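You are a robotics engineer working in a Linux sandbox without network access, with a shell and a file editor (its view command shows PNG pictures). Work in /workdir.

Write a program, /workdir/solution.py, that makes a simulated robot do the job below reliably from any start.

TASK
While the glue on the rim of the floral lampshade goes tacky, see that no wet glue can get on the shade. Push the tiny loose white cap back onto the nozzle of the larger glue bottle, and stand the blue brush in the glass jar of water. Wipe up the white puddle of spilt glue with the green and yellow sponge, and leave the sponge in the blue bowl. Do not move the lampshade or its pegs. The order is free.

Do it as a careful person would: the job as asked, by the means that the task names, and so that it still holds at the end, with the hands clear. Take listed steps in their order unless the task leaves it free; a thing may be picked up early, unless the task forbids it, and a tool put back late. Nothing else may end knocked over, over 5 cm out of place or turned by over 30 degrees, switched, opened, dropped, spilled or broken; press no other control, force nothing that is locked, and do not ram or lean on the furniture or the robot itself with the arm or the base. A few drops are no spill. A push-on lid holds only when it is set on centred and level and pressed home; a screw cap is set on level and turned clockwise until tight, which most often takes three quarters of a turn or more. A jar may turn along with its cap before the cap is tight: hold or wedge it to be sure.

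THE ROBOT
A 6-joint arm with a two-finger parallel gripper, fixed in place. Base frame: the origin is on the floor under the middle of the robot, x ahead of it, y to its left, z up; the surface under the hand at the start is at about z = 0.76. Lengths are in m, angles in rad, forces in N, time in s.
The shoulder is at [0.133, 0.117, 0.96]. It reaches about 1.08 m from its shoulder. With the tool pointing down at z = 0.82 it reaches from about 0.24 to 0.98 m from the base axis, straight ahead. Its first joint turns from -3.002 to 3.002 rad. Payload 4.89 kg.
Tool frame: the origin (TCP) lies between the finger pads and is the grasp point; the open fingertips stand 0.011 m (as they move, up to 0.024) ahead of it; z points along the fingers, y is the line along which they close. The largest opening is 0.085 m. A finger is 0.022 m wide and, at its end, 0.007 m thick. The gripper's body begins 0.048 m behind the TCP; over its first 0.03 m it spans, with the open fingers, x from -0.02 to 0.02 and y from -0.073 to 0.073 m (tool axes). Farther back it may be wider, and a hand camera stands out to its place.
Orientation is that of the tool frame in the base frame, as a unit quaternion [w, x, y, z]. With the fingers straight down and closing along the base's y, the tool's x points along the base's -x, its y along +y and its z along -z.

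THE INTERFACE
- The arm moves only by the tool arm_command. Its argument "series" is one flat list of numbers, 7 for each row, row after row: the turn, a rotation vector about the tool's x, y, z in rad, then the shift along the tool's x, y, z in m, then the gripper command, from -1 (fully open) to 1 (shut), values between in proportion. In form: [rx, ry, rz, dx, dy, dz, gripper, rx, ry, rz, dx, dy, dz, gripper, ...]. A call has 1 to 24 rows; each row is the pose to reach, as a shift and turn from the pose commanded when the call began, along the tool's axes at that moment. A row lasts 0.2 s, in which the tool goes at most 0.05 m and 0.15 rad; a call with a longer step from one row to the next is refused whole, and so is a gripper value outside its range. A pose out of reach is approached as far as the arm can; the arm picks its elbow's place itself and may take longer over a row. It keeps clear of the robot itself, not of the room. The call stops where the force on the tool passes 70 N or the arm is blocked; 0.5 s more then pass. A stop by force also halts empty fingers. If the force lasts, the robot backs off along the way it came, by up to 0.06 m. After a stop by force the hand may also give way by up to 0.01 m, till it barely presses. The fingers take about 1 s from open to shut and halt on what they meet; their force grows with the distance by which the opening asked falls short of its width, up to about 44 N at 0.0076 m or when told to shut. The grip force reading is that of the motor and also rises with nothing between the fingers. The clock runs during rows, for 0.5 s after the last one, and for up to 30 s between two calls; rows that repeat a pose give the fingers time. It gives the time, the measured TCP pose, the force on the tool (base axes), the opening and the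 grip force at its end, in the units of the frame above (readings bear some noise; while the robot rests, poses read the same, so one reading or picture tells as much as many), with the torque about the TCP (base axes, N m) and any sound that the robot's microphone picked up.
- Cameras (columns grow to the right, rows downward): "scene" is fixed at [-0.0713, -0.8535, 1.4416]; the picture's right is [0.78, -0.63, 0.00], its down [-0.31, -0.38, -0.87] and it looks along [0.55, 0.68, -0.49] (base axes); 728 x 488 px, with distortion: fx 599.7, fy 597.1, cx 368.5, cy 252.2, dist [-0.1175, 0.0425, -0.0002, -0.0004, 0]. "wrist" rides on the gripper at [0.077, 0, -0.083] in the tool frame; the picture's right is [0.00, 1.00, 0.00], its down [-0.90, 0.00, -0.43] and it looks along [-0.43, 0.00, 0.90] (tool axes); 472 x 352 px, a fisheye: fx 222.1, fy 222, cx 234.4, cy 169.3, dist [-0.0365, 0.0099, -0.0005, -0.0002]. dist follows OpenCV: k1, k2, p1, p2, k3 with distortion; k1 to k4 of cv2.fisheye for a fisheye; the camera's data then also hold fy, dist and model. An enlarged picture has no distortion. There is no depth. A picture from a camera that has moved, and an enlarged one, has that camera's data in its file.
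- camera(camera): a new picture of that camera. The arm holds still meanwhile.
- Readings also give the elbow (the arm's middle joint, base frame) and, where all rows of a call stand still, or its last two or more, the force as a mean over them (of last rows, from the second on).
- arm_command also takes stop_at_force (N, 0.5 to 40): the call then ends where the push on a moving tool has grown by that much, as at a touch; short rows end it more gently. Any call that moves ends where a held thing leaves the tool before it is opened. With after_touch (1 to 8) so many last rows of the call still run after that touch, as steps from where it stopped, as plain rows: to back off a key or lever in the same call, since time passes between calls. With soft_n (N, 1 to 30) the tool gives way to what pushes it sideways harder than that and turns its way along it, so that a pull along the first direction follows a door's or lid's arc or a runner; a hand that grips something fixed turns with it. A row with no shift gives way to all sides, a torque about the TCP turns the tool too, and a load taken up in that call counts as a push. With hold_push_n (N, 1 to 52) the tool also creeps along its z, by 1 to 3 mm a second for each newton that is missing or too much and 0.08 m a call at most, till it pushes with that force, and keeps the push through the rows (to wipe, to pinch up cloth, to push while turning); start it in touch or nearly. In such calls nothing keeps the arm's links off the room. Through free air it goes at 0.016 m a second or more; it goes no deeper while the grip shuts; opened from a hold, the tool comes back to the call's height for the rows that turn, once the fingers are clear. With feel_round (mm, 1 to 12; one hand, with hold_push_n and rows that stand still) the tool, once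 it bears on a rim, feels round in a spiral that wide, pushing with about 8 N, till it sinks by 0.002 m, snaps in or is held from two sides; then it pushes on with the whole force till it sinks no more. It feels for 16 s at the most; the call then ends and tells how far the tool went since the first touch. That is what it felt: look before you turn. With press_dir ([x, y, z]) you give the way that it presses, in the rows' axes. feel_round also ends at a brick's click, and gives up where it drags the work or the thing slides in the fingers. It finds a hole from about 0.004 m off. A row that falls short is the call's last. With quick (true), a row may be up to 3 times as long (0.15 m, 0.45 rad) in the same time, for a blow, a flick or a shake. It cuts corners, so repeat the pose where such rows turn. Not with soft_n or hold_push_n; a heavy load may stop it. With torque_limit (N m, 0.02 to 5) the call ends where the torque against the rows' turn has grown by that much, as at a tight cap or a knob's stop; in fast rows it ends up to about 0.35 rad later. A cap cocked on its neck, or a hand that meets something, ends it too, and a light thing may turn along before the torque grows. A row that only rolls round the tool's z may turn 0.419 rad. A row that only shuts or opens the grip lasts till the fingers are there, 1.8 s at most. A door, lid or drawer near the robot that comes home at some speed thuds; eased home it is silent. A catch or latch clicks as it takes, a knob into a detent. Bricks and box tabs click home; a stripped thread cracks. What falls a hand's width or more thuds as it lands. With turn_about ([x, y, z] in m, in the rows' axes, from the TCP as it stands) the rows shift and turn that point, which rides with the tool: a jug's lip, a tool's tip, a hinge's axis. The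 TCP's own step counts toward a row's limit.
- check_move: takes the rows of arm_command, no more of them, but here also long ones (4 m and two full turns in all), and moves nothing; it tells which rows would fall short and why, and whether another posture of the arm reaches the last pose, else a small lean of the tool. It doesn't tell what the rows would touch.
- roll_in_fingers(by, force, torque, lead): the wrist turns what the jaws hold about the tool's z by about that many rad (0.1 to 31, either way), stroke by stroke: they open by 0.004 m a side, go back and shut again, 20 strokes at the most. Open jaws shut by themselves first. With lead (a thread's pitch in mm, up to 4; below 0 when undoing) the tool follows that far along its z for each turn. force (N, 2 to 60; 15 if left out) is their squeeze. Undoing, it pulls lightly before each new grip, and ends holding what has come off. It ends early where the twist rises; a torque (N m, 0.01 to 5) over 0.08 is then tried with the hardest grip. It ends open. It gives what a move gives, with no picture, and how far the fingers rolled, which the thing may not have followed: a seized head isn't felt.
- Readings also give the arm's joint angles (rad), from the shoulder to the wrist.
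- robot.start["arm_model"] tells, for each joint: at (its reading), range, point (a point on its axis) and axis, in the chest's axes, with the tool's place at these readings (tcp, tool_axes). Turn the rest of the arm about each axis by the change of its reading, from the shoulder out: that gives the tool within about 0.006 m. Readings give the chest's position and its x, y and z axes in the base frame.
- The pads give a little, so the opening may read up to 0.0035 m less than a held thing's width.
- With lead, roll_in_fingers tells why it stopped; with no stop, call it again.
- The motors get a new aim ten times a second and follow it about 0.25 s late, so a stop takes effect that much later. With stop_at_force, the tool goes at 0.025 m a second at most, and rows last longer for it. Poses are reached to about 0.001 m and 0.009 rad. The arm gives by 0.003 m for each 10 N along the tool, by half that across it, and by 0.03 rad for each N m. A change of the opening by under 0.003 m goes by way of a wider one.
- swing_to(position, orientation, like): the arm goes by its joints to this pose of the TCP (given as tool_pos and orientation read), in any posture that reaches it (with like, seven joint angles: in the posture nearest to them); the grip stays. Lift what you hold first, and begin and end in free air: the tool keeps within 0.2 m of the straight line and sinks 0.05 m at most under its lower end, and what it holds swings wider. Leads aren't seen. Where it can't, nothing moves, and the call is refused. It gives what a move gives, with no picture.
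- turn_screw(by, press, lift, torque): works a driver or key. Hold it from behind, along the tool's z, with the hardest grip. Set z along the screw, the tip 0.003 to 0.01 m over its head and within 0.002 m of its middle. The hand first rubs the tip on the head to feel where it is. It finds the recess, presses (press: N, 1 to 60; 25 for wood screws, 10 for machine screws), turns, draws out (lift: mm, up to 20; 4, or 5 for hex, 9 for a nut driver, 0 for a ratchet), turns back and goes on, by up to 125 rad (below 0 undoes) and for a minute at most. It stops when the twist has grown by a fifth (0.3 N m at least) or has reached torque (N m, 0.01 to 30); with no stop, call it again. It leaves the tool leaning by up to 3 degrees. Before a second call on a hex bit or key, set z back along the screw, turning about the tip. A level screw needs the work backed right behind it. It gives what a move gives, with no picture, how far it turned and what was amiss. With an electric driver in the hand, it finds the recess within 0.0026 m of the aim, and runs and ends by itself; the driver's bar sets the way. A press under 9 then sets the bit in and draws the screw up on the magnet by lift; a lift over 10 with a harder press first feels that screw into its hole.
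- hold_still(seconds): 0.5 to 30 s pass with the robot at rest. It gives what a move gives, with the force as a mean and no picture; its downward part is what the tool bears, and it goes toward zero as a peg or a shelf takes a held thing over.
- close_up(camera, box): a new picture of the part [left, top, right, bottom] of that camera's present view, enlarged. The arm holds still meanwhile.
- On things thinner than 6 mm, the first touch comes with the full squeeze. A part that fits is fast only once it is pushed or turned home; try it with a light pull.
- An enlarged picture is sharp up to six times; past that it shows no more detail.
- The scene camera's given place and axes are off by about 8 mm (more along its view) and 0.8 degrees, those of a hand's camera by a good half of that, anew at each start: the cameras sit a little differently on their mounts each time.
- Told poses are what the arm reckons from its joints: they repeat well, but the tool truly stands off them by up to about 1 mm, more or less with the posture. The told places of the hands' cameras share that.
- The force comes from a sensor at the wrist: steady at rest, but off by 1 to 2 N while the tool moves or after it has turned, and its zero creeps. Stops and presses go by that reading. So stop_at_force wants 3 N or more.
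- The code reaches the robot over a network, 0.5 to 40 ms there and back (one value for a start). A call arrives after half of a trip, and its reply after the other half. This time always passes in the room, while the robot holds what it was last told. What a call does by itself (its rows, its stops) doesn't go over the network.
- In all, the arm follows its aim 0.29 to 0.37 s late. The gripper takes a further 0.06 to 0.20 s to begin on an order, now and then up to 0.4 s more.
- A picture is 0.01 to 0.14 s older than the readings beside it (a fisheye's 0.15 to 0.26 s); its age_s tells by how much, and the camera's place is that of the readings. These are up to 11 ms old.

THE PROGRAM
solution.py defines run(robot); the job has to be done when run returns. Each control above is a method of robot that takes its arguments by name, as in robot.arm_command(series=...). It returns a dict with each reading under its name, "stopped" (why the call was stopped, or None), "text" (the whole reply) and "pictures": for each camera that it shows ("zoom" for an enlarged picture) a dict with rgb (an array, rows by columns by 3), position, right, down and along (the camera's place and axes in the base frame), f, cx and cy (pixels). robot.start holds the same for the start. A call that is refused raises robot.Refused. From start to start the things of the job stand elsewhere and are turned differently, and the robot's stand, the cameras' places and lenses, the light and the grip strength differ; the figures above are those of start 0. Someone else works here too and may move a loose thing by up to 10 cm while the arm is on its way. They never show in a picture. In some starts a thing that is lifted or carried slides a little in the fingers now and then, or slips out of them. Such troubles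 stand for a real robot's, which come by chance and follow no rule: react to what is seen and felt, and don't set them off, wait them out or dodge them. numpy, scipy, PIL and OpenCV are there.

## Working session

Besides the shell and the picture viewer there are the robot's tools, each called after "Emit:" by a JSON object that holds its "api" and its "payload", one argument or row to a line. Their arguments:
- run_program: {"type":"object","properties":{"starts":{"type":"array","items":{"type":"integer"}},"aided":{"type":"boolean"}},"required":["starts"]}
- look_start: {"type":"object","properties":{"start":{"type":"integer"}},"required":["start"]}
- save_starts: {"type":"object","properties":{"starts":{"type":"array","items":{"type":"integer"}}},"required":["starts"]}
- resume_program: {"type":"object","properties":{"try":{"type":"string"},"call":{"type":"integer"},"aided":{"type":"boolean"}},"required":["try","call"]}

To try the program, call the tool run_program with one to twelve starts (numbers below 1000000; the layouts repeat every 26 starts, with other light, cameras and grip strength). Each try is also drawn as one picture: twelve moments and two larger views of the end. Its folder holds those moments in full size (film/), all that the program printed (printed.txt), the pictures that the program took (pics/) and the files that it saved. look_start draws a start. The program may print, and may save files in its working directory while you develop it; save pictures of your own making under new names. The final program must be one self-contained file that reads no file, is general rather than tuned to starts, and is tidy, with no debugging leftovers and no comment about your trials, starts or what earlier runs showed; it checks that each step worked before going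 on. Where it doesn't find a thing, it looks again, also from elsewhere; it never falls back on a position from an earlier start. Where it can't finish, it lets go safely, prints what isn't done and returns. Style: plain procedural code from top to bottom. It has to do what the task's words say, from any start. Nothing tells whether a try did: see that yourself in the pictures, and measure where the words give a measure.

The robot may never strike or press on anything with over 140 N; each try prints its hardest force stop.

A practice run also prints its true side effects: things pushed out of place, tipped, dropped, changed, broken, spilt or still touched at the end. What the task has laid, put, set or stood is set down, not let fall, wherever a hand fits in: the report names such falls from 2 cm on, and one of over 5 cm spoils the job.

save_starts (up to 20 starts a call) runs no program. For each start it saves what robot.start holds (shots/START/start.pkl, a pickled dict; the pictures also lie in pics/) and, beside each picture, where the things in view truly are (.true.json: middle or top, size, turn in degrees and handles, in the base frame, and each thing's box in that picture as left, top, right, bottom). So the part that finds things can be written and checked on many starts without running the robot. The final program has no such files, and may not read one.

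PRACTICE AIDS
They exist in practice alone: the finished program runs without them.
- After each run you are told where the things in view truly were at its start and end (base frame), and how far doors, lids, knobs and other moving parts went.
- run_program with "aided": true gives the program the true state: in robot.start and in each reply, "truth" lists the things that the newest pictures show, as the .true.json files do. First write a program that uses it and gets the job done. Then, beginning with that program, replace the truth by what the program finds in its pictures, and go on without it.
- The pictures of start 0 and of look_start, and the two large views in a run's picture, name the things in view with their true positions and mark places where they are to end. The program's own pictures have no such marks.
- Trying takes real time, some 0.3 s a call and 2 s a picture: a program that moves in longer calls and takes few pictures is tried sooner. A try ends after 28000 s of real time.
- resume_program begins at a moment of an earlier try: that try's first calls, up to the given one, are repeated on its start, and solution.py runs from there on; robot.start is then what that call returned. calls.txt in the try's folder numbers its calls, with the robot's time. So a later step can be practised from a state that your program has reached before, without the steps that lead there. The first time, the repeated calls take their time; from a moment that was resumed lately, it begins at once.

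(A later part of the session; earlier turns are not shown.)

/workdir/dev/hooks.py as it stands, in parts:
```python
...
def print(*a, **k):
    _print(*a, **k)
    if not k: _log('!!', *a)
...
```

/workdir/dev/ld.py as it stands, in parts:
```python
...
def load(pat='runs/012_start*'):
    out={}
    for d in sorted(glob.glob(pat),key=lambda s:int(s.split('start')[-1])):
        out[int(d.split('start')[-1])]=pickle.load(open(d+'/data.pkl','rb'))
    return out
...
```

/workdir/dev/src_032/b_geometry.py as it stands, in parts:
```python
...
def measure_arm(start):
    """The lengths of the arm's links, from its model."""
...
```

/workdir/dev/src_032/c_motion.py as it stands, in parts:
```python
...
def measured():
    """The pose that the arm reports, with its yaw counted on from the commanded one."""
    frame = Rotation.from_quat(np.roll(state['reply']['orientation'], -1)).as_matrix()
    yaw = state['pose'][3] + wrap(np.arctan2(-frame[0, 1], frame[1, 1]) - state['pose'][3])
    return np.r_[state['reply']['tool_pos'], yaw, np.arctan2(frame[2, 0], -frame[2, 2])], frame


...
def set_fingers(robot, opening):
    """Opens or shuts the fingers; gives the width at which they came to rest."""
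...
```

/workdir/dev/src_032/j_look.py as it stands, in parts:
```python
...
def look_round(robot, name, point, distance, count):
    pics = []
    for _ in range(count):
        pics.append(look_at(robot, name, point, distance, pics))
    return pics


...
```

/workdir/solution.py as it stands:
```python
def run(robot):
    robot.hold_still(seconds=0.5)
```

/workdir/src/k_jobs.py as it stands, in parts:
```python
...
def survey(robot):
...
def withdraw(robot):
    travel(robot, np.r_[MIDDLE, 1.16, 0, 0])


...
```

Emit:
{"api": "resume_program", "payload": {
  "try": "034_start304",
  "call": 88,
  "aided": true
}}

```text
start 304: the program ran to its end; ended at 112 s after 1 calls; force stops 0; side effects: sponge was laid on the spill, not wiped over it; picture: runs/036_start304/film.png
truly, at the start (base frame, m): glue nozzle middle [0.724, -0.328, 0.919], turned 81.0 degrees; glue brush middle [0.393, -0.358, 0.764], turned 68.0 degrees; brush jar middle [0.56, -0.27, 0.805], turned -90.0 degrees; sponge middle [0.57, -0.48, 0.776]; water bowl middle [0.393, -0.626, 0.783], turned -20.0 degrees; tucking tool middle [0.636, -0.381, 0.765], turned -65.0 degrees; large glue bottle middle [0.724, -0.328, 0.834], turned 81.0 degrees; nozzle cap middle [0.7, -0.45, 0.774], turned -90.0 degrees; clothes peg middle [0.757, -0.639, 0.91], turned 17.0 degrees; peg lever middle [0.762, -0.644, 0.907], turned to 7.3 degrees (shut 0.0, open 15.0); double-sided tape roll middle [0.65, -0.18, 0.766], turned -90.0 degrees; clothes peg middle [0.753, -0.628, 0.846], turned 19.0 degrees; peg lever middle [0.758, -0.634, 0.847], turned to 7.3 degrees (shut 0.0, open 15.0); business card middle [0.805, -0.446, 0.76], turned -77.0 degrees
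truly, at the end (base frame, m): glue nozzle middle [0.724, -0.328, 0.919], turned 81.0 degrees; glue brush middle [0.393, -0.358, 0.764], turned 68.0 degrees; brush jar middle [0.56, -0.27, 0.805], turned -90.0 degrees; sponge middle [0.57, -0.48, 0.776]; water bowl middle [0.393, -0.626, 0.783], turned -20.0 degrees; tucking tool middle [0.636, -0.381, 0.765], turned -65.0 degrees; nozzle cap middle [0.7, -0.45, 0.774], turned -90.0 degrees; large glue bottle middle [0.724, -0.328, 0.834], turned 81.0 degrees; clothes peg middle [0.753, -0.628, 0.846], turned 19.0 degrees; clothes peg middle [0.757, -0.639, 0.91], turned 17.0 degrees; peg lever middle [0.758, -0.634, 0.847], turned to 7.3 degrees (shut 0.0, open 15.0); peg lever middle [0.762, -0.644, 0.907], turned to 7.3 degrees (shut 0.0, open 15.0); business card middle [0.805, -0.446, 0.76], turned -77.0 degrees; clothes peg middle [0.698, -0.721, 0.765], turned -31.0 degrees; peg lever middle [0.698, -0.728, 0.765], turned to -0.0 degrees (shut 0.0, open 15.0); clothes peg middle [0.619, -0.775, 0.765], turned 78.0 degrees
truly, parts that move: peg lever turns from 0 (shut) to 15 (open) degrees: 7.3 at the start, 7.3 to 7.3 on the way, 7.3 at the end; peg lever turns from 0 (shut) to 15 (open) degrees: 7.3 at the start, 7.3 to 7.3 on the way, 7.3 at the end; peg lever turns from 0 (shut) to 15 (open) degrees: 7.3 at the start, 7.3 to 7.3 on the way, 7.3 at the end; kit box lid turns from 0 (shut) to 170 (open) degrees: 0 at the start, 0 to 0 on the way, 0 at the end; peg lever turns from 0 (shut) to 15 (open) degrees: 7.3 at the start, 7.3 to 7.3 on the way, 7.3 at the end; peg lever turns from 0 (shut) to 15 (open) degrees: -0 at the start, -0 to -0 on the way, -0 at the end; peg lever turns from 0 (shut) to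 15 (open) degrees: -0 at the start, -0 to -0 on the way, -0 at the end; lamp switch turns from -11 (shut) to 11 (open) degrees: -11 at the start, -11 to -11 on the way, -11 at the end
```

Emit:
{"api": "resume_program", "payload": {
  "try": "034_start304",
  "call": 143,
  "aided": true
}}

```text
start 304: the program ran to its end; ended at 197 s after 1 calls; force stops 0; side effects: none; picture: runs/037_start304/film.png
truly, at the start (base frame, m): glue nozzle middle [0.724, -0.328, 0.919], turned 81.0 degrees; glue brush middle [0.393, -0.358, 0.764], turned 68.0 degrees; brush jar middle [0.56, -0.27, 0.805], turned -90.0 degrees; sponge middle [0.57, -0.48, 0.776]; water bowl middle [0.393, -0.626, 0.783], turned -20.0 degrees; tucking tool middle [0.636, -0.381, 0.765], turned -65.0 degrees; large glue bottle middle [0.724, -0.328, 0.834], turned 81.0 degrees; nozzle cap middle [0.7, -0.45, 0.774], turned -90.0 degrees; clothes peg middle [0.757, -0.639, 0.91], turned 17.0 degrees; peg lever middle [0.762, -0.644, 0.907], turned to 7.3 degrees (shut 0.0, open 15.0); double-sided tape roll middle [0.65, -0.18, 0.766], turned -90.0 degrees; clothes peg middle [0.753, -0.628, 0.846], turned 19.0 degrees; peg lever middle [0.758, -0.634, 0.847], turned to 7.3 degrees (shut 0.0, open 15.0); business card middle [0.805, -0.446, 0.76], turned -77.0 degrees
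truly, at the end (base frame, m): glue nozzle middle [0.724, -0.328, 0.919], turned 81.0 degrees; glue brush middle [0.393, -0.358, 0.764], turned 68.0 degrees; brush jar middle [0.56, -0.27, 0.805], turned -90.0 degrees; sponge middle [0.393, -0.627, 0.79]; water bowl middle [0.393, -0.626, 0.783], turned -20.0 degrees; clothes peg middle [0.619, -0.775, 0.765], turned 78.0 degrees; peg lever middle [0.626, -0.773, 0.765], turned to -0.0 degrees (shut 0.0, open 15.0); peg lever middle [0.698, -0.728, 0.765], turned to -0.0 degrees (shut 0.0, open 15.0); clothes peg middle [0.698, -0.721, 0.765], turned -31.0 degrees; clothes peg middle [0.757, -0.639, 0.91], turned 17.0 degrees; peg lever middle [0.762, -0.644, 0.907], turned to 7.3 degrees (shut 0.0, open 15.0); clothes peg middle [0.753, -0.628, 0.846], turned 19.0 degrees; peg lever middle [0.758, -0.634, 0.847], turned to 7.3 degrees (shut 0.0, open 15.0); clothes peg middle [0.684, -0.805, 0.765], turned 0.0 degrees; clothes peg middle [0.69, -0.811, 0.774], turned 22.0 degrees; peg lever middle [0.688, -0.811, 0.765], turned to -0.0 degrees (shut 0.0, open 15.0)
truly, parts that move: peg lever turns from 0 (shut) to 15 (open) degrees: 7.3 at the start, 7.3 to 7.3 on the way, 7.3 at the end; peg lever turns from 0 (shut) to 15 (open) degrees: 7.3 at the start, 7.3 to 7.3 on the way, 7.3 at the end; peg lever turns from 0 (shut) to 15 (open) degrees: -0 at the start, -0 to -0 on the way, -0 at the end; peg lever turns from 0 (shut) to 15 (open) degrees: -0 at the start, -0 to -0 on the way, -0 at the end; peg lever turns from 0 (shut) to 15 (open) degrees: 7.3 at the start, 7.3 to 7.3 on the way, 7.3 at the end; peg lever turns from 0 (shut) to 15 (open) degrees: -0 at the start, -0 to -0 on the way, -0 at the end
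```

Emit:
{"api": "resume_program", "payload": {
  "try": "034_start304",
  "call": 289,
  "aided": true
}}

```text
start 304: the program ran to its end; ended at 362 s after 1 calls; force stops 0; side effects: none; picture: runs/038_start304/film.png
truly, at the start (base frame, m): glue nozzle middle [0.724, -0.328, 0.919], turned 81.0 degrees; glue brush middle [0.393, -0.358, 0.764], turned 68.0 degrees; brush jar middle [0.56, -0.27, 0.805], turned -90.0 degrees; sponge middle [0.57, -0.48, 0.776]; water bowl middle [0.393, -0.626, 0.783], turned -20.0 degrees; tucking tool middle [0.636, -0.381, 0.765], turned -65.0 degrees; large glue bottle middle [0.724, -0.328, 0.834], turned 81.0 degrees; nozzle cap middle [0.7, -0.45, 0.774], turned -90.0 degrees; clothes peg middle [0.757, -0.639, 0.91], turned 17.0 degrees; peg lever middle [0.762, -0.644, 0.907], turned to 7.3 degrees (shut 0.0, open 15.0); double-sided tape roll middle [0.65, -0.18, 0.766], turned -90.0 degrees; clothes peg middle [0.753, -0.628, 0.846], turned 19.0 degrees; peg lever middle [0.758, -0.634, 0.847], turned to 7.3 degrees (shut 0.0, open 15.0); business card middle [0.805, -0.446, 0.76], turned -77.0 degrees
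truly, at the end (base frame, m): glue nozzle middle [0.724, -0.328, 0.919], turned 81.0 degrees; glue brush middle [0.554, -0.289, 0.846], turned 75.0 degrees; brush jar middle [0.56, -0.27, 0.805], turned -90.0 degrees; sponge middle [0.393, -0.627, 0.79]; water bowl middle [0.393, -0.626, 0.783], turned -20.0 degrees; nozzle cap middle [0.724, -0.328, 0.934], turned -90.0 degrees; large glue bottle middle [0.724, -0.328, 0.834], turned 81.0 degrees; tucking tool middle [0.636, -0.381, 0.765], turned -65.0 degrees; double-sided tape roll middle [0.65, -0.18, 0.766], turned -90.0 degrees; clothes peg middle [0.757, -0.639, 0.91], turned 17.0 degrees
truly, parts that move: peg lever turns from 0 (shut) to 15 (open) degrees: 7.3 at the start, 7.3 to 7.3 on the way, 7.3 at the end; peg lever turns from 0 (shut) to 15 (open) degrees: 7.3 at the start, 7.3 to 7.3 on the way, 7.3 at the end; peg lever turns from 0 (shut) to 15 (open) degrees: -0 at the start, -0 to -0 on the way, -0 at the end; peg lever turns from 0 (shut) to 15 (open) degrees: -0 at the start, -0 to -0 on the way, -0 at the end; peg lever turns from 0 (shut) to 15 (open) degrees: -0 at the start, -0 to -0 on the way, -0 at the end; kit box lid turns from 0 (shut) to 170 (open) degrees: 0 at the start, 0 to 0 on the way, 0 at the end; peg lever turns from 0 (shut) to 15 (open) degrees: 7.3 at the start, 7.3 to 7.3 on the way, 7.3 at the end; peg lever turns from 0 (shut) to 15 (open) degrees: 7.3 at the start, -0 to 7.3 on the way, 7.3 at the end
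```

```bash
cd /workdir && cut -c1-200 runs/034_start304/log.txt | sed -n '120,400p' | grep -v "choose" | cut -c1-175
```

```text
 221.3   #169 rows 9 [0.725, -0.3318, 0.9925] F [0.7, 0.0, -0.1] w 0.016 gf 38.0   q [-0.644, 0.618, 0.0, 1.138, 1.754, 1.569, 0.408] elbow [0.2609, -0.1421, 1.307]
 224.8 refine bottle 1 True [0.81]  pose [0.72, -0.33, 0.99, -1.05, 0.0] cpu 0.3
 224.8   #174 rows 1 [0.725, -0.3319, 0.9926] F [0.0, 0.4, 0.1] w 0.016 gf 37.5   q [-0.644, 0.618, 0.0, 1.138, 1.754, 1.569, 0.408] elbow [0.2609, -0.1421, 1.307]
 226.0   #175 rows 1 [0.7251, -0.3319, 0.9756] F [0.2, 0.2, -0.4] w 0.016 gf 38.0   q [-0.644, 0.627, 0.0, 1.168, 1.792, 1.569, 0.408] elbow [0.2631, -0.1439, 1.3042]
 227.8   #177 rows 1 [0.7254, -0.3297, 0.9758] F [-0.4, -0.2, 0.2] w 0.016 gf 37.5   q [-0.642, 0.623, 0.0, 1.171, 1.794, 1.569, 0.412] elbow [0.263, -0.1431, 1.3051]
 228.6   #178 rows 19 [0.7247, -0.3294, 0.9478] F [0.8, -0.4, 1.1] w 0.016 gf 38.0 stopped in row 18: the force on the tool changed by as much as was asked; the commanded pose
 233.6   #180 rows 17 [0.7253, -0.3299, 0.9467] F [-1.3, -0.2, 1.8] w 0.016 gf 38.0 stopped in row 16: the force on the tool changed by as much as was asked; the commanded pos
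 238.3   #182 rows 1 [0.725, -0.3294, 0.9467] F [-0.5, -0.6, 0.2] w 0.016 gf 38.3   q [-0.644, 0.641, 0.0, 1.218, 1.857, 1.566, 0.41] elbow [0.2681, -0.147, 1.3012]
 239.1 > let_go
 239.1   #183 rows 1 [0.725, -0.3294, 0.9467] F [-0.7, 0.1, -0.2] w 0.0376 gf 0.0   q [-0.644, 0.641, 0.0, 1.218, 1.857, 1.566, 0.41] elbow [0.2681, -0.147, 1.3012]
 240.3   #184 rows 2 [0.7247, -0.327, 1.0055] F [0.0, 0.3, -1.4] w 0.0376 gf 0.0   q [-0.639, 0.606, 0.0, 1.124, 1.728, 1.573, 0.407] elbow [0.258, -0.1388, 1.3089]
 241.3 > stand_brush
 241.3   #185 rows 1 [0.7246, -0.3271, 1.0054] F [-0.4, 0.2, -1.5] w 0.0356 gf 0.0   q [-0.639, 0.606, 0.0, 1.122, 1.726, 1.574, 0.407] elbow [0.2591, -0.139, 1.309]
 242.7   #187 rows 15 [0.3757, -0.3983, 0.856] F [-0.1, 0.6, -1.1] w 0.0356 gf 0.0   q [-1.353, 0.475, 0.0, 1.756, 1.623, 1.199, 0.482] elbow [0.109, -0.1879, 1.338]
 249.1 refine brush 1 True [0.92]  pose [0.38, -0.4, 0.86, -1.95, 0.7] cpu 0.3
 249.1   #192 rows 1 [0.3784, -0.3985, 0.856] F [-0.3, 1.5, -1.1] w 0.0356 gf 0.0   q [-1.347, 0.475, 0.0, 1.754, 1.625, 1.197, 0.487] elbow [0.1098, -0.1881, 1.338]
 251.9   #193 rows 2 [0.3785, -0.3988, 0.8012] F [0.0, 1.4, -1.1] w 0.0356 gf 0.1   q [-1.347, 0.564, 0.0, 1.789, 1.745, 1.197, 0.485] elbow [0.117, -0.22, 1.3188]
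 252.9   #194 rows 11 [0.3784, -0.399, 0.7846] F [-0.5, -0.9, 1.0] w 0.036 gf 0.1 stopped in row 11: the force on the tool changed by as much as was asked; the commanded pose 
 256.7   #196 rows 1 [0.3775, -0.3994, 0.7857] F [-0.8, -0.2, -0.3] w 0.0356 gf 0.0   q [-1.349, 0.59, 0.0, 1.796, 1.782, 1.199, 0.485] elbow [0.1191, -0.2289, 1.3131]
 257.5 > close_on brush 0.0 0.004 0.011
 257.5 > confirm brush 0.012
 258.5 refine brush 1 True [0.91]  pose [0.38, -0.4, 0.79, -1.95, 0.7] cpu 0.2
 258.5   #199 rows 1 [0.3776, -0.3994, 0.7856] F [-0.5, -0.3, 0.2] w 0.0076 gf 37.7   q [-1.349, 0.59, 0.0, 1.796, 1.782, 1.199, 0.485] elbow [0.1191, -0.2289, 1.3131]
 260.3   #200 rows 2 [0.3773, -0.3993, 0.8459] F [-0.8, -1.6, -0.2] w 0.0 gf 9.6   q [-1.349, 0.49, 0.0, 1.761, 1.649, 1.199, 0.487] elbow [0.111, -0.1929, 1.335]
 263.4 !! Setback: a move ended early: the thing has left the fingers
 263.4 > recover
 264.9 > let_go
 264.9   #204 rows 1 [0.3773, -0.3992, 0.8456] F [-0.6, -1.0, -0.7] w 0.03 gf 0.0   q [-1.349, 0.49, 0.0, 1.761, 1.648, 1.199, 0.485] elbow [0.111, -0.194, 1.335]
 266.3   #205 rows 1 [0.3773, -0.399, 0.8563] F [-0.6, -1.1, -0.7] w 0.03 gf 0.0   q [-1.349, 0.475, 0.0, 1.752, 1.623, 1.199, 0.485] elbow [0.1089, -0.188, 1.3379]
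 267.1 > stand_brush
 267.1 > brush_in_jar
 267.1   #207 rows 9 [0.5664, -0.2435, 1.0707] F [-2.1, -2.1, 1.6] w 0.03 gf 0.0   q [-0.546, 0.131, 0.0, 1.681, 1.915, 1.904, 1.269] elbow [0.111, -0.0229, 1.3812]
 270.6   #211 rows 15 [0.5335, -0.2695, 1.0699] F [1.2, 0.0, 1.6] w 0.03 gf 0.0   q [-0.892, -0.045, 0.0, 1.901, 2.082, 1.3, -0.864] elbow [0.0531, 0.0189, 1.3849]
 275.2   #215 rows 15 [0.5662, -0.2952, 1.0701] F [4.5, 1.3, 1.4] w 0.03 gf 0.1   q [-0.826, 0.356, 0.0, 1.292, 1.335, 1.412, -2.684] elbow [0.165, -0.104, 1.3579]
 279.9 < brush_in_jar (False, False) cpu 0.4
 279.9   #218 rows 1 [0.5663, -0.2953, 1.0699] F [4.6, 1.2, 1.3] w 0.036 gf 0.0   q [-0.827, 0.356, 0.0, 1.293, 1.335, 1.41, -2.684] elbow [0.165, -0.104, 1.3579]
 281.1 > search brush
 281.1   #220 rows 7 [0.3765, -0.4562, 1.0836] F [4.4, 0.6, 1.2] w 0.036 gf 0.0   q [-1.257, 0.298, 0.0, 1.33, 1.293, 1.463, -2.845] elbow [0.1052, -0.1171, 1.366]
 284.2   #224 rows 15 [0.3221, -0.3843, 1.0837] F [0.6, -1.5, 0.9] w 0.036 gf 0.0   q [-1.447, -0.239, 0.0, 2.004, 1.901, 1.241, -1.161] elbow [0.054, 0.101, 1.373]
 288.9   #228 rows 15 [0.406, -0.3489, 1.0842] F [-3.0, -3.6, 1.2] w 0.036 gf 0.1   q [-0.906, -0.059, 0.0, 1.852, 1.932, 1.894, 1.168] elbow [0.0502, 0.0239, 1.3841]
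 293.6 > measure brush
 293.6   #232 rows 5 [0.3971, -0.3527, 0.9125] F [-2.6, -2.8, 1.4] w 0.036 gf 0.0   q [-0.927, 0.131, 0.0, 2.15, 2.424, 1.89, 1.145] elbow [0.099, -0.0399, 1.3811]
 297.3   #237 rows 15 [0.3733, -0.3623, 0.9134] F [0.8, -1.6, 1.3] w 0.036 gf 0.0   q [-1.304, 0.002, 0.0, 2.302, 2.487, 1.267, -1.019] elbow [0.067, 0.0009, 1.385]
 302.0 refine brush 2 True [0.92 0.88]  pose [0.37, -0.36, 0.91, -0.26, -0.35] cpu 0.7
 302.0   #242 rows 16 [0.3596, -0.4437, 0.857] F [0.3, -0.5, 0.1] w 0.036 gf 0.0   q [-1.395, 0.539, 0.0, 1.641, 1.562, 1.222, 0.449] elbow [0.105, -0.2142, 1.3249]
 309.3 refine brush 1 True [0.91]  pose [0.36, -0.44, 0.86, -1.96, 0.7] cpu 0.3
 309.3   #247 rows 1 [0.3606, -0.4435, 0.8566] F [-0.3, -0.7, -0.1] w 0.036 gf 0.0   q [-1.393, 0.539, 0.0, 1.641, 1.564, 1.22, 0.449] elbow [0.1061, -0.214, 1.325]
 312.2   #248 rows 2 [0.3606, -0.4436, 0.8018] F [-0.4, -1.2, -0.3] w 0.036 gf 0.1   q [-1.393, 0.621, 0.0, 1.676, 1.679, 1.22, 0.447] elbow [0.111, -0.2419, 1.3062]
 313.2   #249 rows 11 [0.3605, -0.4432, 0.7846] F [-0.7, 0.0, 0.8] w 0.036 gf 0.0 stopped in row 11: the force on the tool changed by as much as was asked; the commanded pose 
 317.1   #251 rows 1 [0.3605, -0.4433, 0.7857] F [-0.4, -0.2, 0.1] w 0.036 gf 0.0   q [-1.391, 0.648, 0.0, 1.682, 1.712, 1.223, 0.443] elbow [0.1129, -0.2511, 1.2991]
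 317.9 > close_on brush 0.0 0.004 0.011
 317.9 > confirm brush 0.012
 318.9 refine brush 1 True [0.9]  pose [0.36, -0.44, 0.79, -1.95, 0.7] cpu 0.3
 318.9   #254 rows 1 [0.3595, -0.444, 0.7856] F [0.5, 0.8, -0.1] w 0.0076 gf 37.6   q [-1.393, 0.648, 0.0, 1.682, 1.71, 1.225, 0.442] elbow [0.1119, -0.2509, 1.2991]
 321.0   #255 rows 2 [0.3601, -0.4447, 0.8457] F [0.2, 0.9, -0.3] w 0.0076 gf 37.9   q [-1.391, 0.559, 0.0, 1.644, 1.583, 1.225, 0.442] elbow [0.1069, -0.2201, 1.3212]
 322.0   #257 rows 20 [0.5644, -0.2494, 1.0489] F [-3.0, -2.5, 1.5] w 0.0076 gf 38.0   q [-0.37, 0.223, 0.0, 1.834, 2.189, 2.435, 1.396] elbow [0.15, -0.027, 1.3749]
 327.7 refine jar 1 True [0.78]  pose [0.57, -0.25, 1.05, -1.83, -0.87] cpu 0.3
 327.7   #262 rows 1 [0.5655, -0.2502, 1.0492] F [-2.8, -1.7, 1.4] w 0.0076 gf 37.9   q [-0.37, 0.225, 0.0, 1.829, 2.189, 2.433, 1.396] elbow [0.1508, -0.028, 1.374]
 329.9 > brush_has_slid
 329.9 < brush_has_slid (np.True_, [112.5, 0.0, 136.1], [-0.7, 0.0, -0.7]) cpu 0.1
 329.9   #266 rows 1 [0.5652, -0.2509, 1.0505] F [-2.4, -2.1, 1.6] w 0.0076 gf 37.9   q [-0.393, 0.208, 0.0, 1.813, 2.159, 2.365, 1.379] elbow [0.144, -0.027, 1.376]
 331.8 > brush_has_slid
 331.8 < brush_has_slid (np.False_, [112.5, 0.0, 136.1], [-0.7, 0.0, -0.7]) cpu 0.1
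 331.8   #269 rows 19 [0.5649, -0.2509, 0.9606] F [0.3, 0.7, 0.2] w 0.0076 gf 37.7   q [-0.393, 0.326, 0.0, 1.929, 2.393, 2.365, 1.379] elbow [0.189, -0.046, 1.363]
 336.4   #270 rows 14 [0.5652, -0.2513, 0.9386] F [-0.1, -0.1, 0.8] w 0.0076 gf 38.0 stopped in row 14: the force on the tool changed by as much as was asked; the commanded po
 340.7   #272 rows 1 [0.565, -0.2511, 0.9396] F [-0.6, -0.2, -0.2] w 0.0076 gf 38.3   q [-0.393, 0.361, 0.0, 1.948, 2.447, 2.365, 1.377] elbow [0.2019, -0.0509, 1.3581]
 341.5 > confirm jar 0.012
 342.5 refine jar 1 True [0.79]  pose [0.57, -0.25, 0.94, -1.83, -0.8] cpu 0.2
 342.5 > let_go
 342.5   #275 rows 1 [0.565, -0.2511, 0.9396] F [-0.7, 0.1, 0.0] w 0.03 gf 0.0   q [-0.393, 0.361, 0.0, 1.948, 2.447, 2.365, 1.377] elbow [0.2019, -0.0509, 1.3581]
 343.9   #276 rows 6 [0.5784, -0.2026, 1.0479] F [-0.1, -0.3, -0.9] w 0.03 gf 0.1   q [-0.3, 0.216, 0.0, 1.785, 2.046, 2.374, 1.508] elbow [0.149, -0.02, 1.3751]
 345.7 > brush_in_jar
 345.7   #278 rows 4 [0.5667, -0.2451, 1.0696] F [0.4, 0.8, -1.1] w 0.03 gf 0.1   q [-0.548, 0.133, 0.0, 1.684, 1.923, 1.904, 1.264] elbow [0.111, -0.023, 1.3811]
 348.2   #282 rows 15 [0.5334, -0.2717, 1.0692] F [4.7, 2.3, 0.7] w 0.03 gf 0.1   q [-0.894, -0.04, 0.0, 1.895, 2.079, 1.3, -0.862] elbow [0.055, 0.0181, 1.385]
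 352.9   #286 rows 15 [0.567, -0.2968, 1.069] F [7.8, 4.1, 0.1] w 0.03 gf 0.0   q [-0.827, 0.358, 0.0, 1.29, 1.335, 1.414, -2.684] elbow [0.1661, -0.1049, 1.3578]
 357.6 < brush_in_jar (np.True_, '') cpu 0.4
 357.6   #289 rows 15 [0.5499, -0.3295, 1.1601] F [4.5, 2.8, -1.4] w 0.03 gf 0.1   q [-0.822, 0.201, 0.0, 1.304, 1.501, 1.569, -0.822] elbow [0.1232, -0.057, 1.3759]
 361.3 !! All done.
```

Emit:
{"api": "resume_program", "payload": {
  "try": "034_start304",
  "call": 215,
  "aided": true
}}

```text
start 304: the program ran to its end; ended at 280 s after 1 calls; force stops 0; side effects: none; picture: runs/039_start304/film.png
truly, at the start (base frame, m): glue nozzle middle [0.724, -0.328, 0.919], turned 81.0 degrees; glue brush middle [0.393, -0.358, 0.764], turned 68.0 degrees; brush jar middle [0.56, -0.27, 0.805], turned -90.0 degrees; sponge middle [0.57, -0.48, 0.776]; water bowl middle [0.393, -0.626, 0.783], turned -20.0 degrees; tucking tool middle [0.636, -0.381, 0.765], turned -65.0 degrees; large glue bottle middle [0.724, -0.328, 0.834], turned 81.0 degrees; nozzle cap middle [0.7, -0.45, 0.774], turned -90.0 degrees; clothes peg middle [0.757, -0.639, 0.91], turned 17.0 degrees; peg lever middle [0.762, -0.644, 0.907], turned to 7.3 degrees (shut 0.0, open 15.0); double-sided tape roll middle [0.65, -0.18, 0.766], turned -90.0 degrees; clothes peg middle [0.753, -0.628, 0.846], turned 19.0 degrees; peg lever middle [0.758, -0.634, 0.847], turned to 7.3 degrees (shut 0.0, open 15.0); business card middle [0.805, -0.446, 0.76], turned -77.0 degrees
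truly, at the end (base frame, m): glue nozzle middle [0.724, -0.328, 0.919], turned 81.0 degrees; glue brush middle [0.39, -0.366, 0.764], turned 68.0 degrees; brush jar middle [0.56, -0.27, 0.805], turned -90.0 degrees; sponge middle [0.393, -0.627, 0.79]; water bowl middle [0.393, -0.626, 0.783], turned -20.0 degrees; nozzle cap middle [0.724, -0.328, 0.934], turned -90.0 degrees; large glue bottle middle [0.724, -0.328, 0.834], turned 81.0 degrees; tucking tool middle [0.636, -0.381, 0.765], turned -65.0 degrees; double-sided tape roll middle [0.65, -0.18, 0.766], turned -90.0 degrees; kit box lid middle [0.922, -0.389, 0.914], turned to 0.0 degrees (shut 0.0, open 170.0); lampshade kit box middle [0.937, -0.37, 0.914], turned -52.0 degrees; business card middle [0.805, -0.446, 0.76], turned -77.0 degrees; clothes peg middle [0.757, -0.639, 0.91], turned 17.0 degrees; peg lever middle [0.762, -0.644, 0.907], turned to 7.3 degrees (shut 0.0, open 15.0); lining panel middle [0.635, 0.0, 0.76], turned -86.0 degrees; clothes peg middle [0.753, -0.628, 0.846], turned 19.0 degrees
truly, parts that move: peg lever turns from 0 (shut) to 15 (open) degrees: 7.3 at the start, 7.3 to 7.3 on the way, 7.3 at the end; peg lever turns from 0 (shut) to 15 (open) degrees: 7.3 at the start, 7.3 to 7.3 on the way, 7.3 at the end; peg lever turns from 0 (shut) to 15 (open) degrees: -0 at the start, -0 to -0 on the way, -0 at the end; peg lever turns from 0 (shut) to 15 (open) degrees: -0 at the start, -0 to -0 on the way, -0 at the end; peg lever turns from 0 (shut) to 15 (open) degrees: -0 at the start, -0 to -0 on the way, -0 at the end; kit box lid turns from 0 (shut) to 170 (open) degrees: 0 at the start, 0 to 0 on the way, 0 at the end; peg lever turns from 0 (shut) to 15 (open) degrees: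 7.3 at the start, 7.3 to 7.3 on the way, 7.3 at the end; peg lever turns from 0 (shut) to 15 (open) degrees: 7.3 at the start, -0 to 7.3 on the way, 7.3 at the end
```

Emit:
{"api": "resume_program", "payload": {
  "try": "034_start304",
  "call": 184,
  "aided": true
}}

```text
start 304: the program ran to its end; ended at 242 s after 1 calls; force stops 0; side effects: none; picture: runs/040_start304/film.png
truly, at the start (base frame, m): glue nozzle middle [0.724, -0.328, 0.919], turned 81.0 degrees; glue brush middle [0.393, -0.358, 0.764], turned 68.0 degrees; brush jar middle [0.56, -0.27, 0.805], turned -90.0 degrees; sponge middle [0.57, -0.48, 0.776]; water bowl middle [0.393, -0.626, 0.783], turned -20.0 degrees; tucking tool middle [0.636, -0.381, 0.765], turned -65.0 degrees; large glue bottle middle [0.724, -0.328, 0.834], turned 81.0 degrees; nozzle cap middle [0.7, -0.45, 0.774], turned -90.0 degrees; clothes peg middle [0.757, -0.639, 0.91], turned 17.0 degrees; peg lever middle [0.762, -0.644, 0.907], turned to 7.3 degrees (shut 0.0, open 15.0); double-sided tape roll middle [0.65, -0.18, 0.766], turned -90.0 degrees; clothes peg middle [0.753, -0.628, 0.846], turned 19.0 degrees; peg lever middle [0.758, -0.634, 0.847], turned to 7.3 degrees (shut 0.0, open 15.0); business card middle [0.805, -0.446, 0.76], turned -77.0 degrees
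truly, at the end (base frame, m): glue nozzle middle [0.724, -0.328, 0.919], turned 81.0 degrees; glue brush middle [0.393, -0.358, 0.764], turned 68.0 degrees; brush jar middle [0.56, -0.27, 0.805], turned -90.0 degrees; sponge middle [0.393, -0.627, 0.79]; water bowl middle [0.393, -0.626, 0.783], turned -20.0 degrees; nozzle cap middle [0.701, -0.45, 0.774], turned -105.0 degrees; large glue bottle middle [0.724, -0.328, 0.834], turned 81.0 degrees; tucking tool middle [0.636, -0.381, 0.765], turned -65.0 degrees; business card middle [0.805, -0.446, 0.76], turned -77.0 degrees; clothes peg middle [0.753, -0.628, 0.846], turned 19.0 degrees; peg lever middle [0.758, -0.634, 0.847], turned to 7.3 degrees (shut 0.0, open 15.0); clothes peg middle [0.757, -0.639, 0.91], turned 17.0 degrees; peg lever middle [0.762, -0.644, 0.907], turned to 7.3 degrees (shut 0.0, open 15.0); kit box lid middle [0.922, -0.389, 0.914], turned to 0.0 degrees (shut 0.0, open 170.0); lampshade kit box middle [0.937, -0.37, 0.914], turned -52.0 degrees; clothes peg middle [0.917, -0.607, 0.941], turned -159.0 degrees
truly, parts that move: peg lever turns from 0 (shut) to 15 (open) degrees: 7.3 at the start, 7.3 to 7.3 on the way, 7.3 at the end; peg lever turns from 0 (shut) to 15 (open) degrees: 7.3 at the start, 7.3 to 7.3 on the way, 7.3 at the end; peg lever turns from 0 (shut) to 15 (open) degrees: -0 at the start, -0 to -0 on the way, -0 at the end; peg lever turns from 0 (shut) to 15 (open) degrees: -0 at the start, -0 to -0 on the way, -0 at the end; peg lever turns from 0 (shut) to 15 (open) degrees: -0 at the start, -0 to -0 on the way, -0 at the end; kit box lid turns from 0 (shut) to 170 (open) degrees: 0 at the start, 0 to 0 on the way, 0 at the end; peg lever turns from 0 (shut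) to 15 (open) degrees: 7.3 at the start, 7.3 to 7.3 on the way, 7.3 at the end
```

```bash
cd /workdir && sed -n '184,216p' runs/034_start304/calls.txt | tr '\n' ';'
```

```text
184 241.3 s arm_command;185 242.7 s arm_command;186 244.4 s check_move;187 248.1 s arm_command;188 249.1 s hold_still;189 249.1 s camera;190 249.1 s close_up;191 251.1 s check_move;192 251.9 s arm_command;193 252.9 s arm_command;194 255.7 s arm_command;195 256.7 s hold_still;196 257.5 s arm_command;197 258.5 s hold_still;198 258.5 s camera;199 260.3 s arm_command;200 261.3 s arm_command;201 262.4 s hold_still;202 263.4 s hold_still;203 264.9 s hold_still;204 266.3 s arm_command;205 267.1 s arm_command;206 267.1 s check_move;207 269.6 s arm_command;208 270.6 s hold_still;209 270.6 s camera;210 270.6 s check_move;211 274.2 s arm_command;212 275.2 s hold_still;213 275.2 s camera;214 275.3 s check_move;215 278.9 s arm_command;216 279.9 s hold_still;
```

Emit:
{"api": "resume_program", "payload": {
  "try": "034_start304",
  "call": 208,
  "aided": true
}}

```text
start 304: the program ran to its end; ended at 270 s after 1 calls; force stops 2, the hardest at 94 N; side effects: none; picture: runs/041_start304/film.png
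truly, at the start (base frame, m): glue nozzle middle [0.724, -0.328, 0.919], turned 81.0 degrees; glue brush middle [0.393, -0.358, 0.764], turned 68.0 degrees; brush jar middle [0.56, -0.27, 0.805], turned -90.0 degrees; sponge middle [0.57, -0.48, 0.776]; water bowl middle [0.393, -0.626, 0.783], turned -20.0 degrees; tucking tool middle [0.636, -0.381, 0.765], turned -65.0 degrees; large glue bottle middle [0.724, -0.328, 0.834], turned 81.0 degrees; nozzle cap middle [0.7, -0.45, 0.774], turned -90.0 degrees; clothes peg middle [0.757, -0.639, 0.91], turned 17.0 degrees; peg lever middle [0.762, -0.644, 0.907], turned to 7.3 degrees (shut 0.0, open 15.0); double-sided tape roll middle [0.65, -0.18, 0.766], turned -90.0 degrees; clothes peg middle [0.753, -0.628, 0.846], turned 19.0 degrees; peg lever middle [0.758, -0.634, 0.847], turned to 7.3 degrees (shut 0.0, open 15.0); business card middle [0.805, -0.446, 0.76], turned -77.0 degrees
truly, at the end (base frame, m): glue nozzle middle [0.724, -0.328, 0.919], turned 81.0 degrees; glue brush middle [0.393, -0.358, 0.764], turned 68.0 degrees; brush jar middle [0.56, -0.27, 0.805], turned -90.0 degrees; sponge middle [0.393, -0.627, 0.79]; water bowl middle [0.393, -0.626, 0.783], turned -20.0 degrees; large glue bottle middle [0.724, -0.328, 0.834], turned 81.0 degrees; tucking tool middle [0.636, -0.381, 0.765], turned -65.0 degrees; nozzle cap middle [0.701, -0.45, 0.774], turned -105.0 degrees; double-sided tape roll middle [0.65, -0.18, 0.766], turned -90.0 degrees; clothes peg middle [0.757, -0.639, 0.91], turned 17.0 degrees; peg lever middle [0.762, -0.644, 0.907], turned to 7.3 degrees (shut 0.0, open 15.0); kit box lid middle [0.922, -0.389, 0.914], turned to 0.0 degrees (shut 0.0, open 170.0); clothes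 peg middle [0.753, -0.628, 0.846], turned 19.0 degrees; peg lever middle [0.758, -0.634, 0.847], turned to 7.3 degrees (shut 0.0, open 15.0); business card middle [0.805, -0.446, 0.76], turned -77.0 degrees; lampshade kit box middle [0.937, -0.37, 0.914], turned -52.0 degrees
truly, parts that move: peg lever turns from 0 (shut) to 15 (open) degrees: 7.3 at the start, 7.3 to 7.3 on the way, 7.3 at the end; peg lever turns from 0 (shut) to 15 (open) degrees: 7.3 at the start, 7.3 to 7.3 on the way, 7.3 at the end; kit box lid turns from 0 (shut) to 170 (open) degrees: 0 at the start, 0 to 0 on the way, 0 at the end; peg lever turns from 0 (shut) to 15 (open) degrees: -0 at the start, -0 to -0 on the way, -0 at the end; peg lever turns from 0 (shut) to 15 (open) degrees: -0 at the start, -0 to -0 on the way, -0 at the end; peg lever turns from 0 (shut) to 15 (open) degrees: -0 at the start, -0 to -0 on the way, -0 at the end
```

View /workdir/runs/041_start304/film.png

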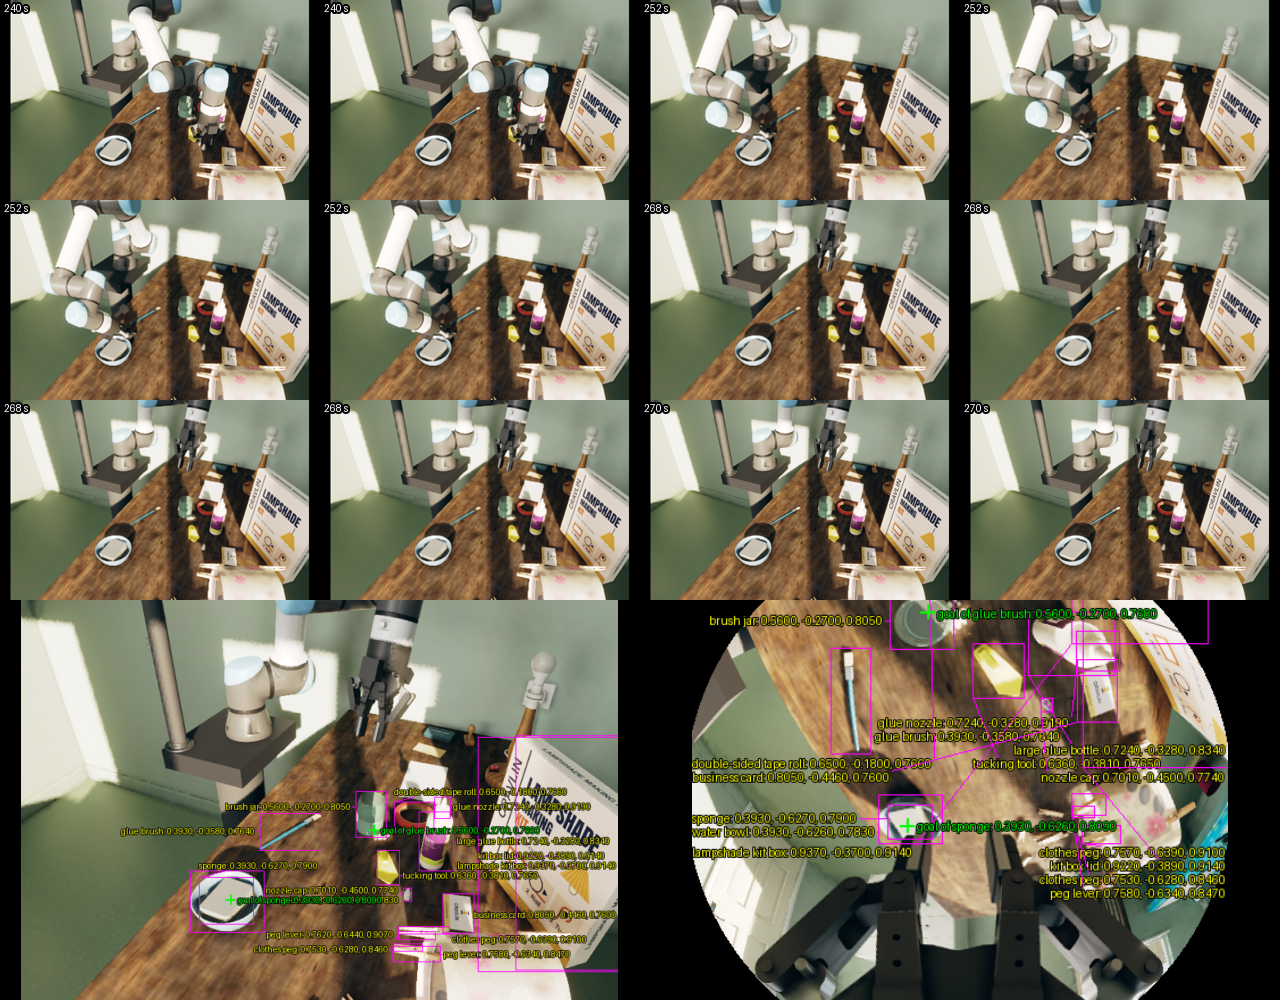

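```bash
cd /workdir && cat src/*.py > solution.py && cat >> solution.py <<'EOF'


class Spy:
    def __init__(self, robot):
        self._r = robot
        self.start = robot.start
        self.Refused = robot.Refused
        self.n = 0

    def __getattr__(self, name):
        f = getattr(self._r, name)

        def call(**kw):
            reply = f(**kw)
            self.n += 1
            if name in ('camera', 'close_up'):
                print(self.n, name, [(np.round(t.get('middle', t.get('top')), 3).tolist(), {k: v for k, v in t.items() if 'turn' in k or 'degree' in k})
                                     for t in reply['truth'] if 'lever' in str(t.get('name'))])
            return reply
        return call


def run(robot):
    robot = Spy(robot)
    state.update(arm=measure_arm(robot.start), reply=robot.start, pose=np.zeros(5), opening=WIDE, heard='',
                 mount=np.zeros(6), held=None, last={}, failed=[], free=TABLE)
    state['pose'], state['frame'] = measured()
    survey(robot)
    set_fingers(robot, 0.03)
    for name in ('bowl', 'bottle', 'brush', 'jar'):
        look_round(robot, name, things[name]['at'] + 0.12 * UP, 0.27, 5)
    withdraw(robot)
EOF
```

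```text
(no output)
```

Emit:
{"api": "run_program", "payload": {
  "starts": [304],
  "aided": true
}}

```text
start 304: the program crashed; ended at 29 s after 34 calls; force stops 0; side effects: sponge was laid on the spill, not wiped over it; picture: runs/042_start304/film.png
truly, at the start (base frame, m): glue nozzle middle [0.724, -0.328, 0.919], turned 81.0 degrees; glue brush middle [0.393, -0.358, 0.764], turned 68.0 degrees; brush jar middle [0.56, -0.27, 0.805], turned -90.0 degrees; sponge middle [0.57, -0.48, 0.776]; water bowl middle [0.393, -0.626, 0.783], turned -20.0 degrees; tucking tool middle [0.636, -0.381, 0.765], turned -65.0 degrees; large glue bottle middle [0.724, -0.328, 0.834], turned 81.0 degrees; nozzle cap middle [0.7, -0.45, 0.774], turned -90.0 degrees; clothes peg middle [0.757, -0.639, 0.91], turned 17.0 degrees; peg lever middle [0.762, -0.644, 0.907], turned to 7.3 degrees (shut 0.0, open 15.0); double-sided tape roll middle [0.65, -0.18, 0.766], turned -90.0 degrees; clothes peg middle [0.753, -0.628, 0.846], turned 19.0 degrees; peg lever middle [0.758, -0.634, 0.847], turned to 7.3 degrees (shut 0.0, open 15.0); business card middle [0.805, -0.446, 0.76], turned -77.0 degrees
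truly, at the end (base frame, m): glue nozzle middle [0.724, -0.328, 0.919], turned 81.0 degrees; glue brush middle [0.393, -0.358, 0.764], turned 68.0 degrees; brush jar middle [0.56, -0.27, 0.805], turned -90.0 degrees; sponge middle [0.57, -0.48, 0.776]; water bowl middle [0.393, -0.626, 0.783], turned -20.0 degrees; clothes peg middle [0.757, -0.639, 0.91], turned 17.0 degrees; peg lever middle [0.762, -0.644, 0.907], turned to 7.3 degrees (shut 0.0, open 15.0); clothes peg middle [0.753, -0.628, 0.846], turned 19.0 degrees; peg lever middle [0.758, -0.634, 0.847], turned to 7.3 degrees (shut 0.0, open 15.0); front fabric margin middle [0.802, -0.719, 0.86], its own corners [[0.784, -0.645, 0.797], [0.786, -0.649, 0.794], [0.768, -0.655, 0.793], [0.767, -0.651, 0.796]], 37% lying open; clothes peg middle [0.917, -0.607, 0.941], turned -159.0 degrees; peg lever middle [0.916, -0.612, 0.935], turned to 7.3 degrees (shut 0.0, open 15.0); clothes peg middle [0.619, -0.775, 0.765], turned 78.0 degrees; peg lever middle [0.626, -0.773, 0.765], turned to -0.0 degrees (shut 0.0, open 15.0); clothes peg middle [0.698, -0.721, 0.765], turned -31.0 degrees; peg lever middle [0.698, -0.728, 0.765], turned to -0.0 degrees (shut 0.0, open 15.0)
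truly, parts that move: peg lever turns from 0 (shut) to 15 (open) degrees: 7.3 at the start, 7.3 to 7.3 on the way, 7.3 at the end; peg lever turns from 0 (shut) to 15 (open) degrees: 7.3 at the start, 7.3 to 7.3 on the way, 7.3 at the end; peg lever turns from 0 (shut) to 15 (open) degrees: 7.3 at the start, 7.3 to 7.3 on the way, 7.3 at the end; kit box lid turns from 0 (shut) to 170 (open) degrees: 0 at the start, 0 to 0 on the way, 0 at the end; peg lever turns from 0 (shut) to 15 (open) degrees: 7.3 at the start, 7.3 to 7.3 on the way, 7.3 at the end; peg lever turns from 0 (shut) to 15 (open) degrees: 7.3 at the start, 7.3 to 7.3 on the way, 7.3 at the end; peg lever turns from 0 (shut) to 15 (open) degrees: -0 at the start, -0 to -0 on the way, -0 at the end; peg lever turns from 0 (shut) to 15 (open) degrees: -0 at the start, -0 to -0 on the way, -0 at the end
4 camera []
7 camera []
10 camera []
13 camera []
16 camera []
19 camera []
22 camera []
25 camera []
28 camera []
31 camera []
Traceback (most recent call last):
  File "solution.py", line 1378, in run
    survey(robot)
    ~~~~~~^^^^^^^
  File "solution.py", line 1285, in survey
    pics = look_over_table(robot)
  File "solution.py", line 820, in look_over_table
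    pics.append(photo(robot))
                ~~~~~^^^^^^^
  File "solution.py", line 302, in photo
    pic = robot.camera(camera='wrist')['pictures']['wrist']
          ~~~~~~~~~~~~^^^^^^^^^^^^^^^^
  File "solution.py", line 1367, in call
    print(self.n, name, [(np.round(t.get('middle', t.get('top')), 3).tolist(), {k: v for k, v in t.items() if 'turn' in k or 'degree' in k})
                          ~~~~~~~~^^^^^^^^^^^^^^^^^^^^^^^^^^^^^^^^^^
TypeError: unsupported operand type(s) for *: 'NoneType' and 'float'
```

```bash
cd /workdir && python3 - <<'EOF'
import json,glob
f=sorted(glob.glob('shots/8/**/*.true.json',recursive=True))
print(f[:3])
d=json.load(open(f[0]))
for t in (d if isinstance(d,list) else d.get('things',d)):
    if 'lever' in str(t): print(t); break
s=open('solution.py').read()
a=s.index("                print(self.n, name"); b=s.index("            return reply\n        return call")
s=s[:a]+"                open('levers.txt','a').write(json.dumps([self.n, name, [t for t in reply['truth'] if 'lever' in str(t)]], default=str)+'\\n')\n"+s[b:]
s=s.replace("class Spy:","import json\n\n\nclass Spy:")
open('solution.py','w').write(s)
EOF
python3 -m py_compile solution.py
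```

```text
['shots/8/pics/000_scene.true.json', 'shots/8/pics/000_wrist.true.json']
```

Emit:
{"api": "run_program", "payload": {
  "starts": [304],
  "aided": true
}}

```text
start 304: the program ran to its end; ended at 215 s after 172 calls; force stops 0; side effects: sponge was laid on the spill, not wiped over it; picture: runs/043_start304/film.png
truly, at the start (base frame, m): glue nozzle middle [0.724, -0.328, 0.919], turned 81.0 degrees; glue brush middle [0.393, -0.358, 0.764], turned 68.0 degrees; brush jar middle [0.56, -0.27, 0.805], turned -90.0 degrees; sponge middle [0.57, -0.48, 0.776]; water bowl middle [0.393, -0.626, 0.783], turned -20.0 degrees; tucking tool middle [0.636, -0.381, 0.765], turned -65.0 degrees; large glue bottle middle [0.724, -0.328, 0.834], turned 81.0 degrees; nozzle cap middle [0.7, -0.45, 0.774], turned -90.0 degrees; clothes peg middle [0.757, -0.639, 0.91], turned 17.0 degrees; peg lever middle [0.762, -0.644, 0.907], turned to 7.3 degrees (shut 0.0, open 15.0); double-sided tape roll middle [0.65, -0.18, 0.766], turned -90.0 degrees; clothes peg middle [0.753, -0.628, 0.846], turned 19.0 degrees; peg lever middle [0.758, -0.634, 0.847], turned to 7.3 degrees (shut 0.0, open 15.0); business card middle [0.805, -0.446, 0.76], turned -77.0 degrees
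truly, at the end (base frame, m): glue nozzle middle [0.724, -0.328, 0.919], turned 81.0 degrees; glue brush middle [0.393, -0.358, 0.764], turned 68.0 degrees; brush jar middle [0.56, -0.27, 0.805], turned -90.0 degrees; sponge middle [0.57, -0.48, 0.776]; water bowl middle [0.393, -0.626, 0.783], turned -20.0 degrees; large glue bottle middle [0.724, -0.328, 0.834], turned 81.0 degrees; tucking tool middle [0.636, -0.381, 0.765], turned -65.0 degrees; nozzle cap middle [0.7, -0.45, 0.774], turned -90.0 degrees; double-sided tape roll middle [0.65, -0.18, 0.766], turned -90.0 degrees; clothes peg middle [0.757, -0.639, 0.91], turned 17.0 degrees; kit box lid middle [0.922, -0.389, 0.914], turned to 0.0 degrees (shut 0.0, open 170.0)
truly, parts that move: peg lever turns from 0 (shut) to 15 (open) degrees: 7.3 at the start, 7.3 to 7.3 on the way, 7.3 at the end; peg lever turns from 0 (shut) to 15 (open) degrees: 7.3 at the start, 7.3 to 7.3 on the way, 7.3 at the end; peg lever turns from 0 (shut) to 15 (open) degrees: 7.3 at the start, 7.3 to 7.3 on the way, 7.3 at the end; kit box lid turns from 0 (shut) to 170 (open) degrees: 0 at the start, 0 to 0 on the way, 0 at the end; peg lever turns from 0 (shut) to 15 (open) degrees: 7.3 at the start, 7.3 to 7.3 on the way, 7.3 at the end; peg lever turns from 0 (shut) to 15 (open) degrees: 7.3 at the start, 7.3 to 7.3 on the way, 7.3 at the end; peg lever turns from 0 (shut) to 15 (open) degrees: -0 at the start, -0 to -0 on the way, -0 at the end; peg lever turns from 0 (shut) to 15 (open) degrees: -0 at the start, -0 to -0 on the way, -0 at the end
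```

```bash
cd /workdir && python3 - <<'EOF'
import json
L=[json.loads(l) for l in open('runs/043_start304/levers.txt')]
for n,name,ts in L:
    if ts: print(n, ts[0]); break
from collections import Counter
c=Counter()
for n,name,ts in L:
    for t in ts:
        c[json.dumps({k:v for k,v in t.items() if 'box' not in k})]+=1
for k,v in c.items(): print(v,k)
EOF
```

```text
34 {'name': 'peg lever', 'centre': [0.762, -0.644, 0.907], 'moves': 'turns', 'axis': [-0.04, 0.5, -0.87], 'pivot': [0.755, -0.642, 0.909], 'now': 7.3, 'shut_open': [0.0, 15.0]}
25 {"name": "peg lever", "centre": [0.762, -0.644, 0.907], "moves": "turns", "axis": [-0.04, 0.5, -0.87], "pivot": [0.755, -0.642, 0.909], "now": 7.3, "shut_open": [0.0, 15.0]}
13 {"name": "peg lever", "centre": [0.758, -0.634, 0.847], "moves": "turns", "axis": [-0.04, -0.19, -0.98], "pivot": [0.751, -0.633, 0.847], "now": 7.3, "shut_open": [0.0, 15.0]}
10 {"name": "peg lever", "centre": [0.916, -0.612, 0.935], "moves": "turns", "axis": [0.28, -0.71, 0.64], "pivot": [0.921, -0.607, 0.939], "now": 7.3, "shut_open": [0.0, 15.0]}
6 {"name": "peg lever", "centre": [0.626, -0.773, 0.765], "moves": "turns", "axis": [0.0, 0.0, -1.0], "pivot": [0.622, -0.779, 0.765], "now": -0.0, "shut_open": [0.0, 15.0]}
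4 {"name": "peg lever", "centre": [0.698, -0.728, 0.765], "moves": "turns", "axis": [0.0, 0.0, -1.0], "pivot": [0.694, -0.722, 0.765], "now": -0.0, "shut_open": [0.0, 15.0]}
2 {"name": "peg lever", "centre": [0.814, -0.785, 0.934], "moves": "turns", "axis": [-0.39, 0.66, 0.65], "pivot": [0.809, -0.791, 0.936], "now": 7.3, "shut_open": [0.0, 15.0]}
```

```bash
cd /workdir && cat src/*.py > solution.py && cat >> solution.py <<'EOF'


import json


class Spy:
    def __init__(self, robot):
        self._r = robot
        self.start = robot.start
        self.Refused = robot.Refused
        self.n = 0

    def __getattr__(self, name):
        f = getattr(self._r, name)

        def call(**kw):
            reply = f(**kw)
            self.n += 1
            if isinstance(reply, dict) and 'truth' in reply:
                open('levers.txt', 'a').write(json.dumps([self.n, name, list(state['pose']), [t for t in reply['truth'] if 'lever' in str(t)]], default=str) + '\n')
            return reply
        return call


_run = run


def run(robot):
    _run(Spy(robot))
EOF
python3 -m py_compile solution.py
```

```text
(no output)
```

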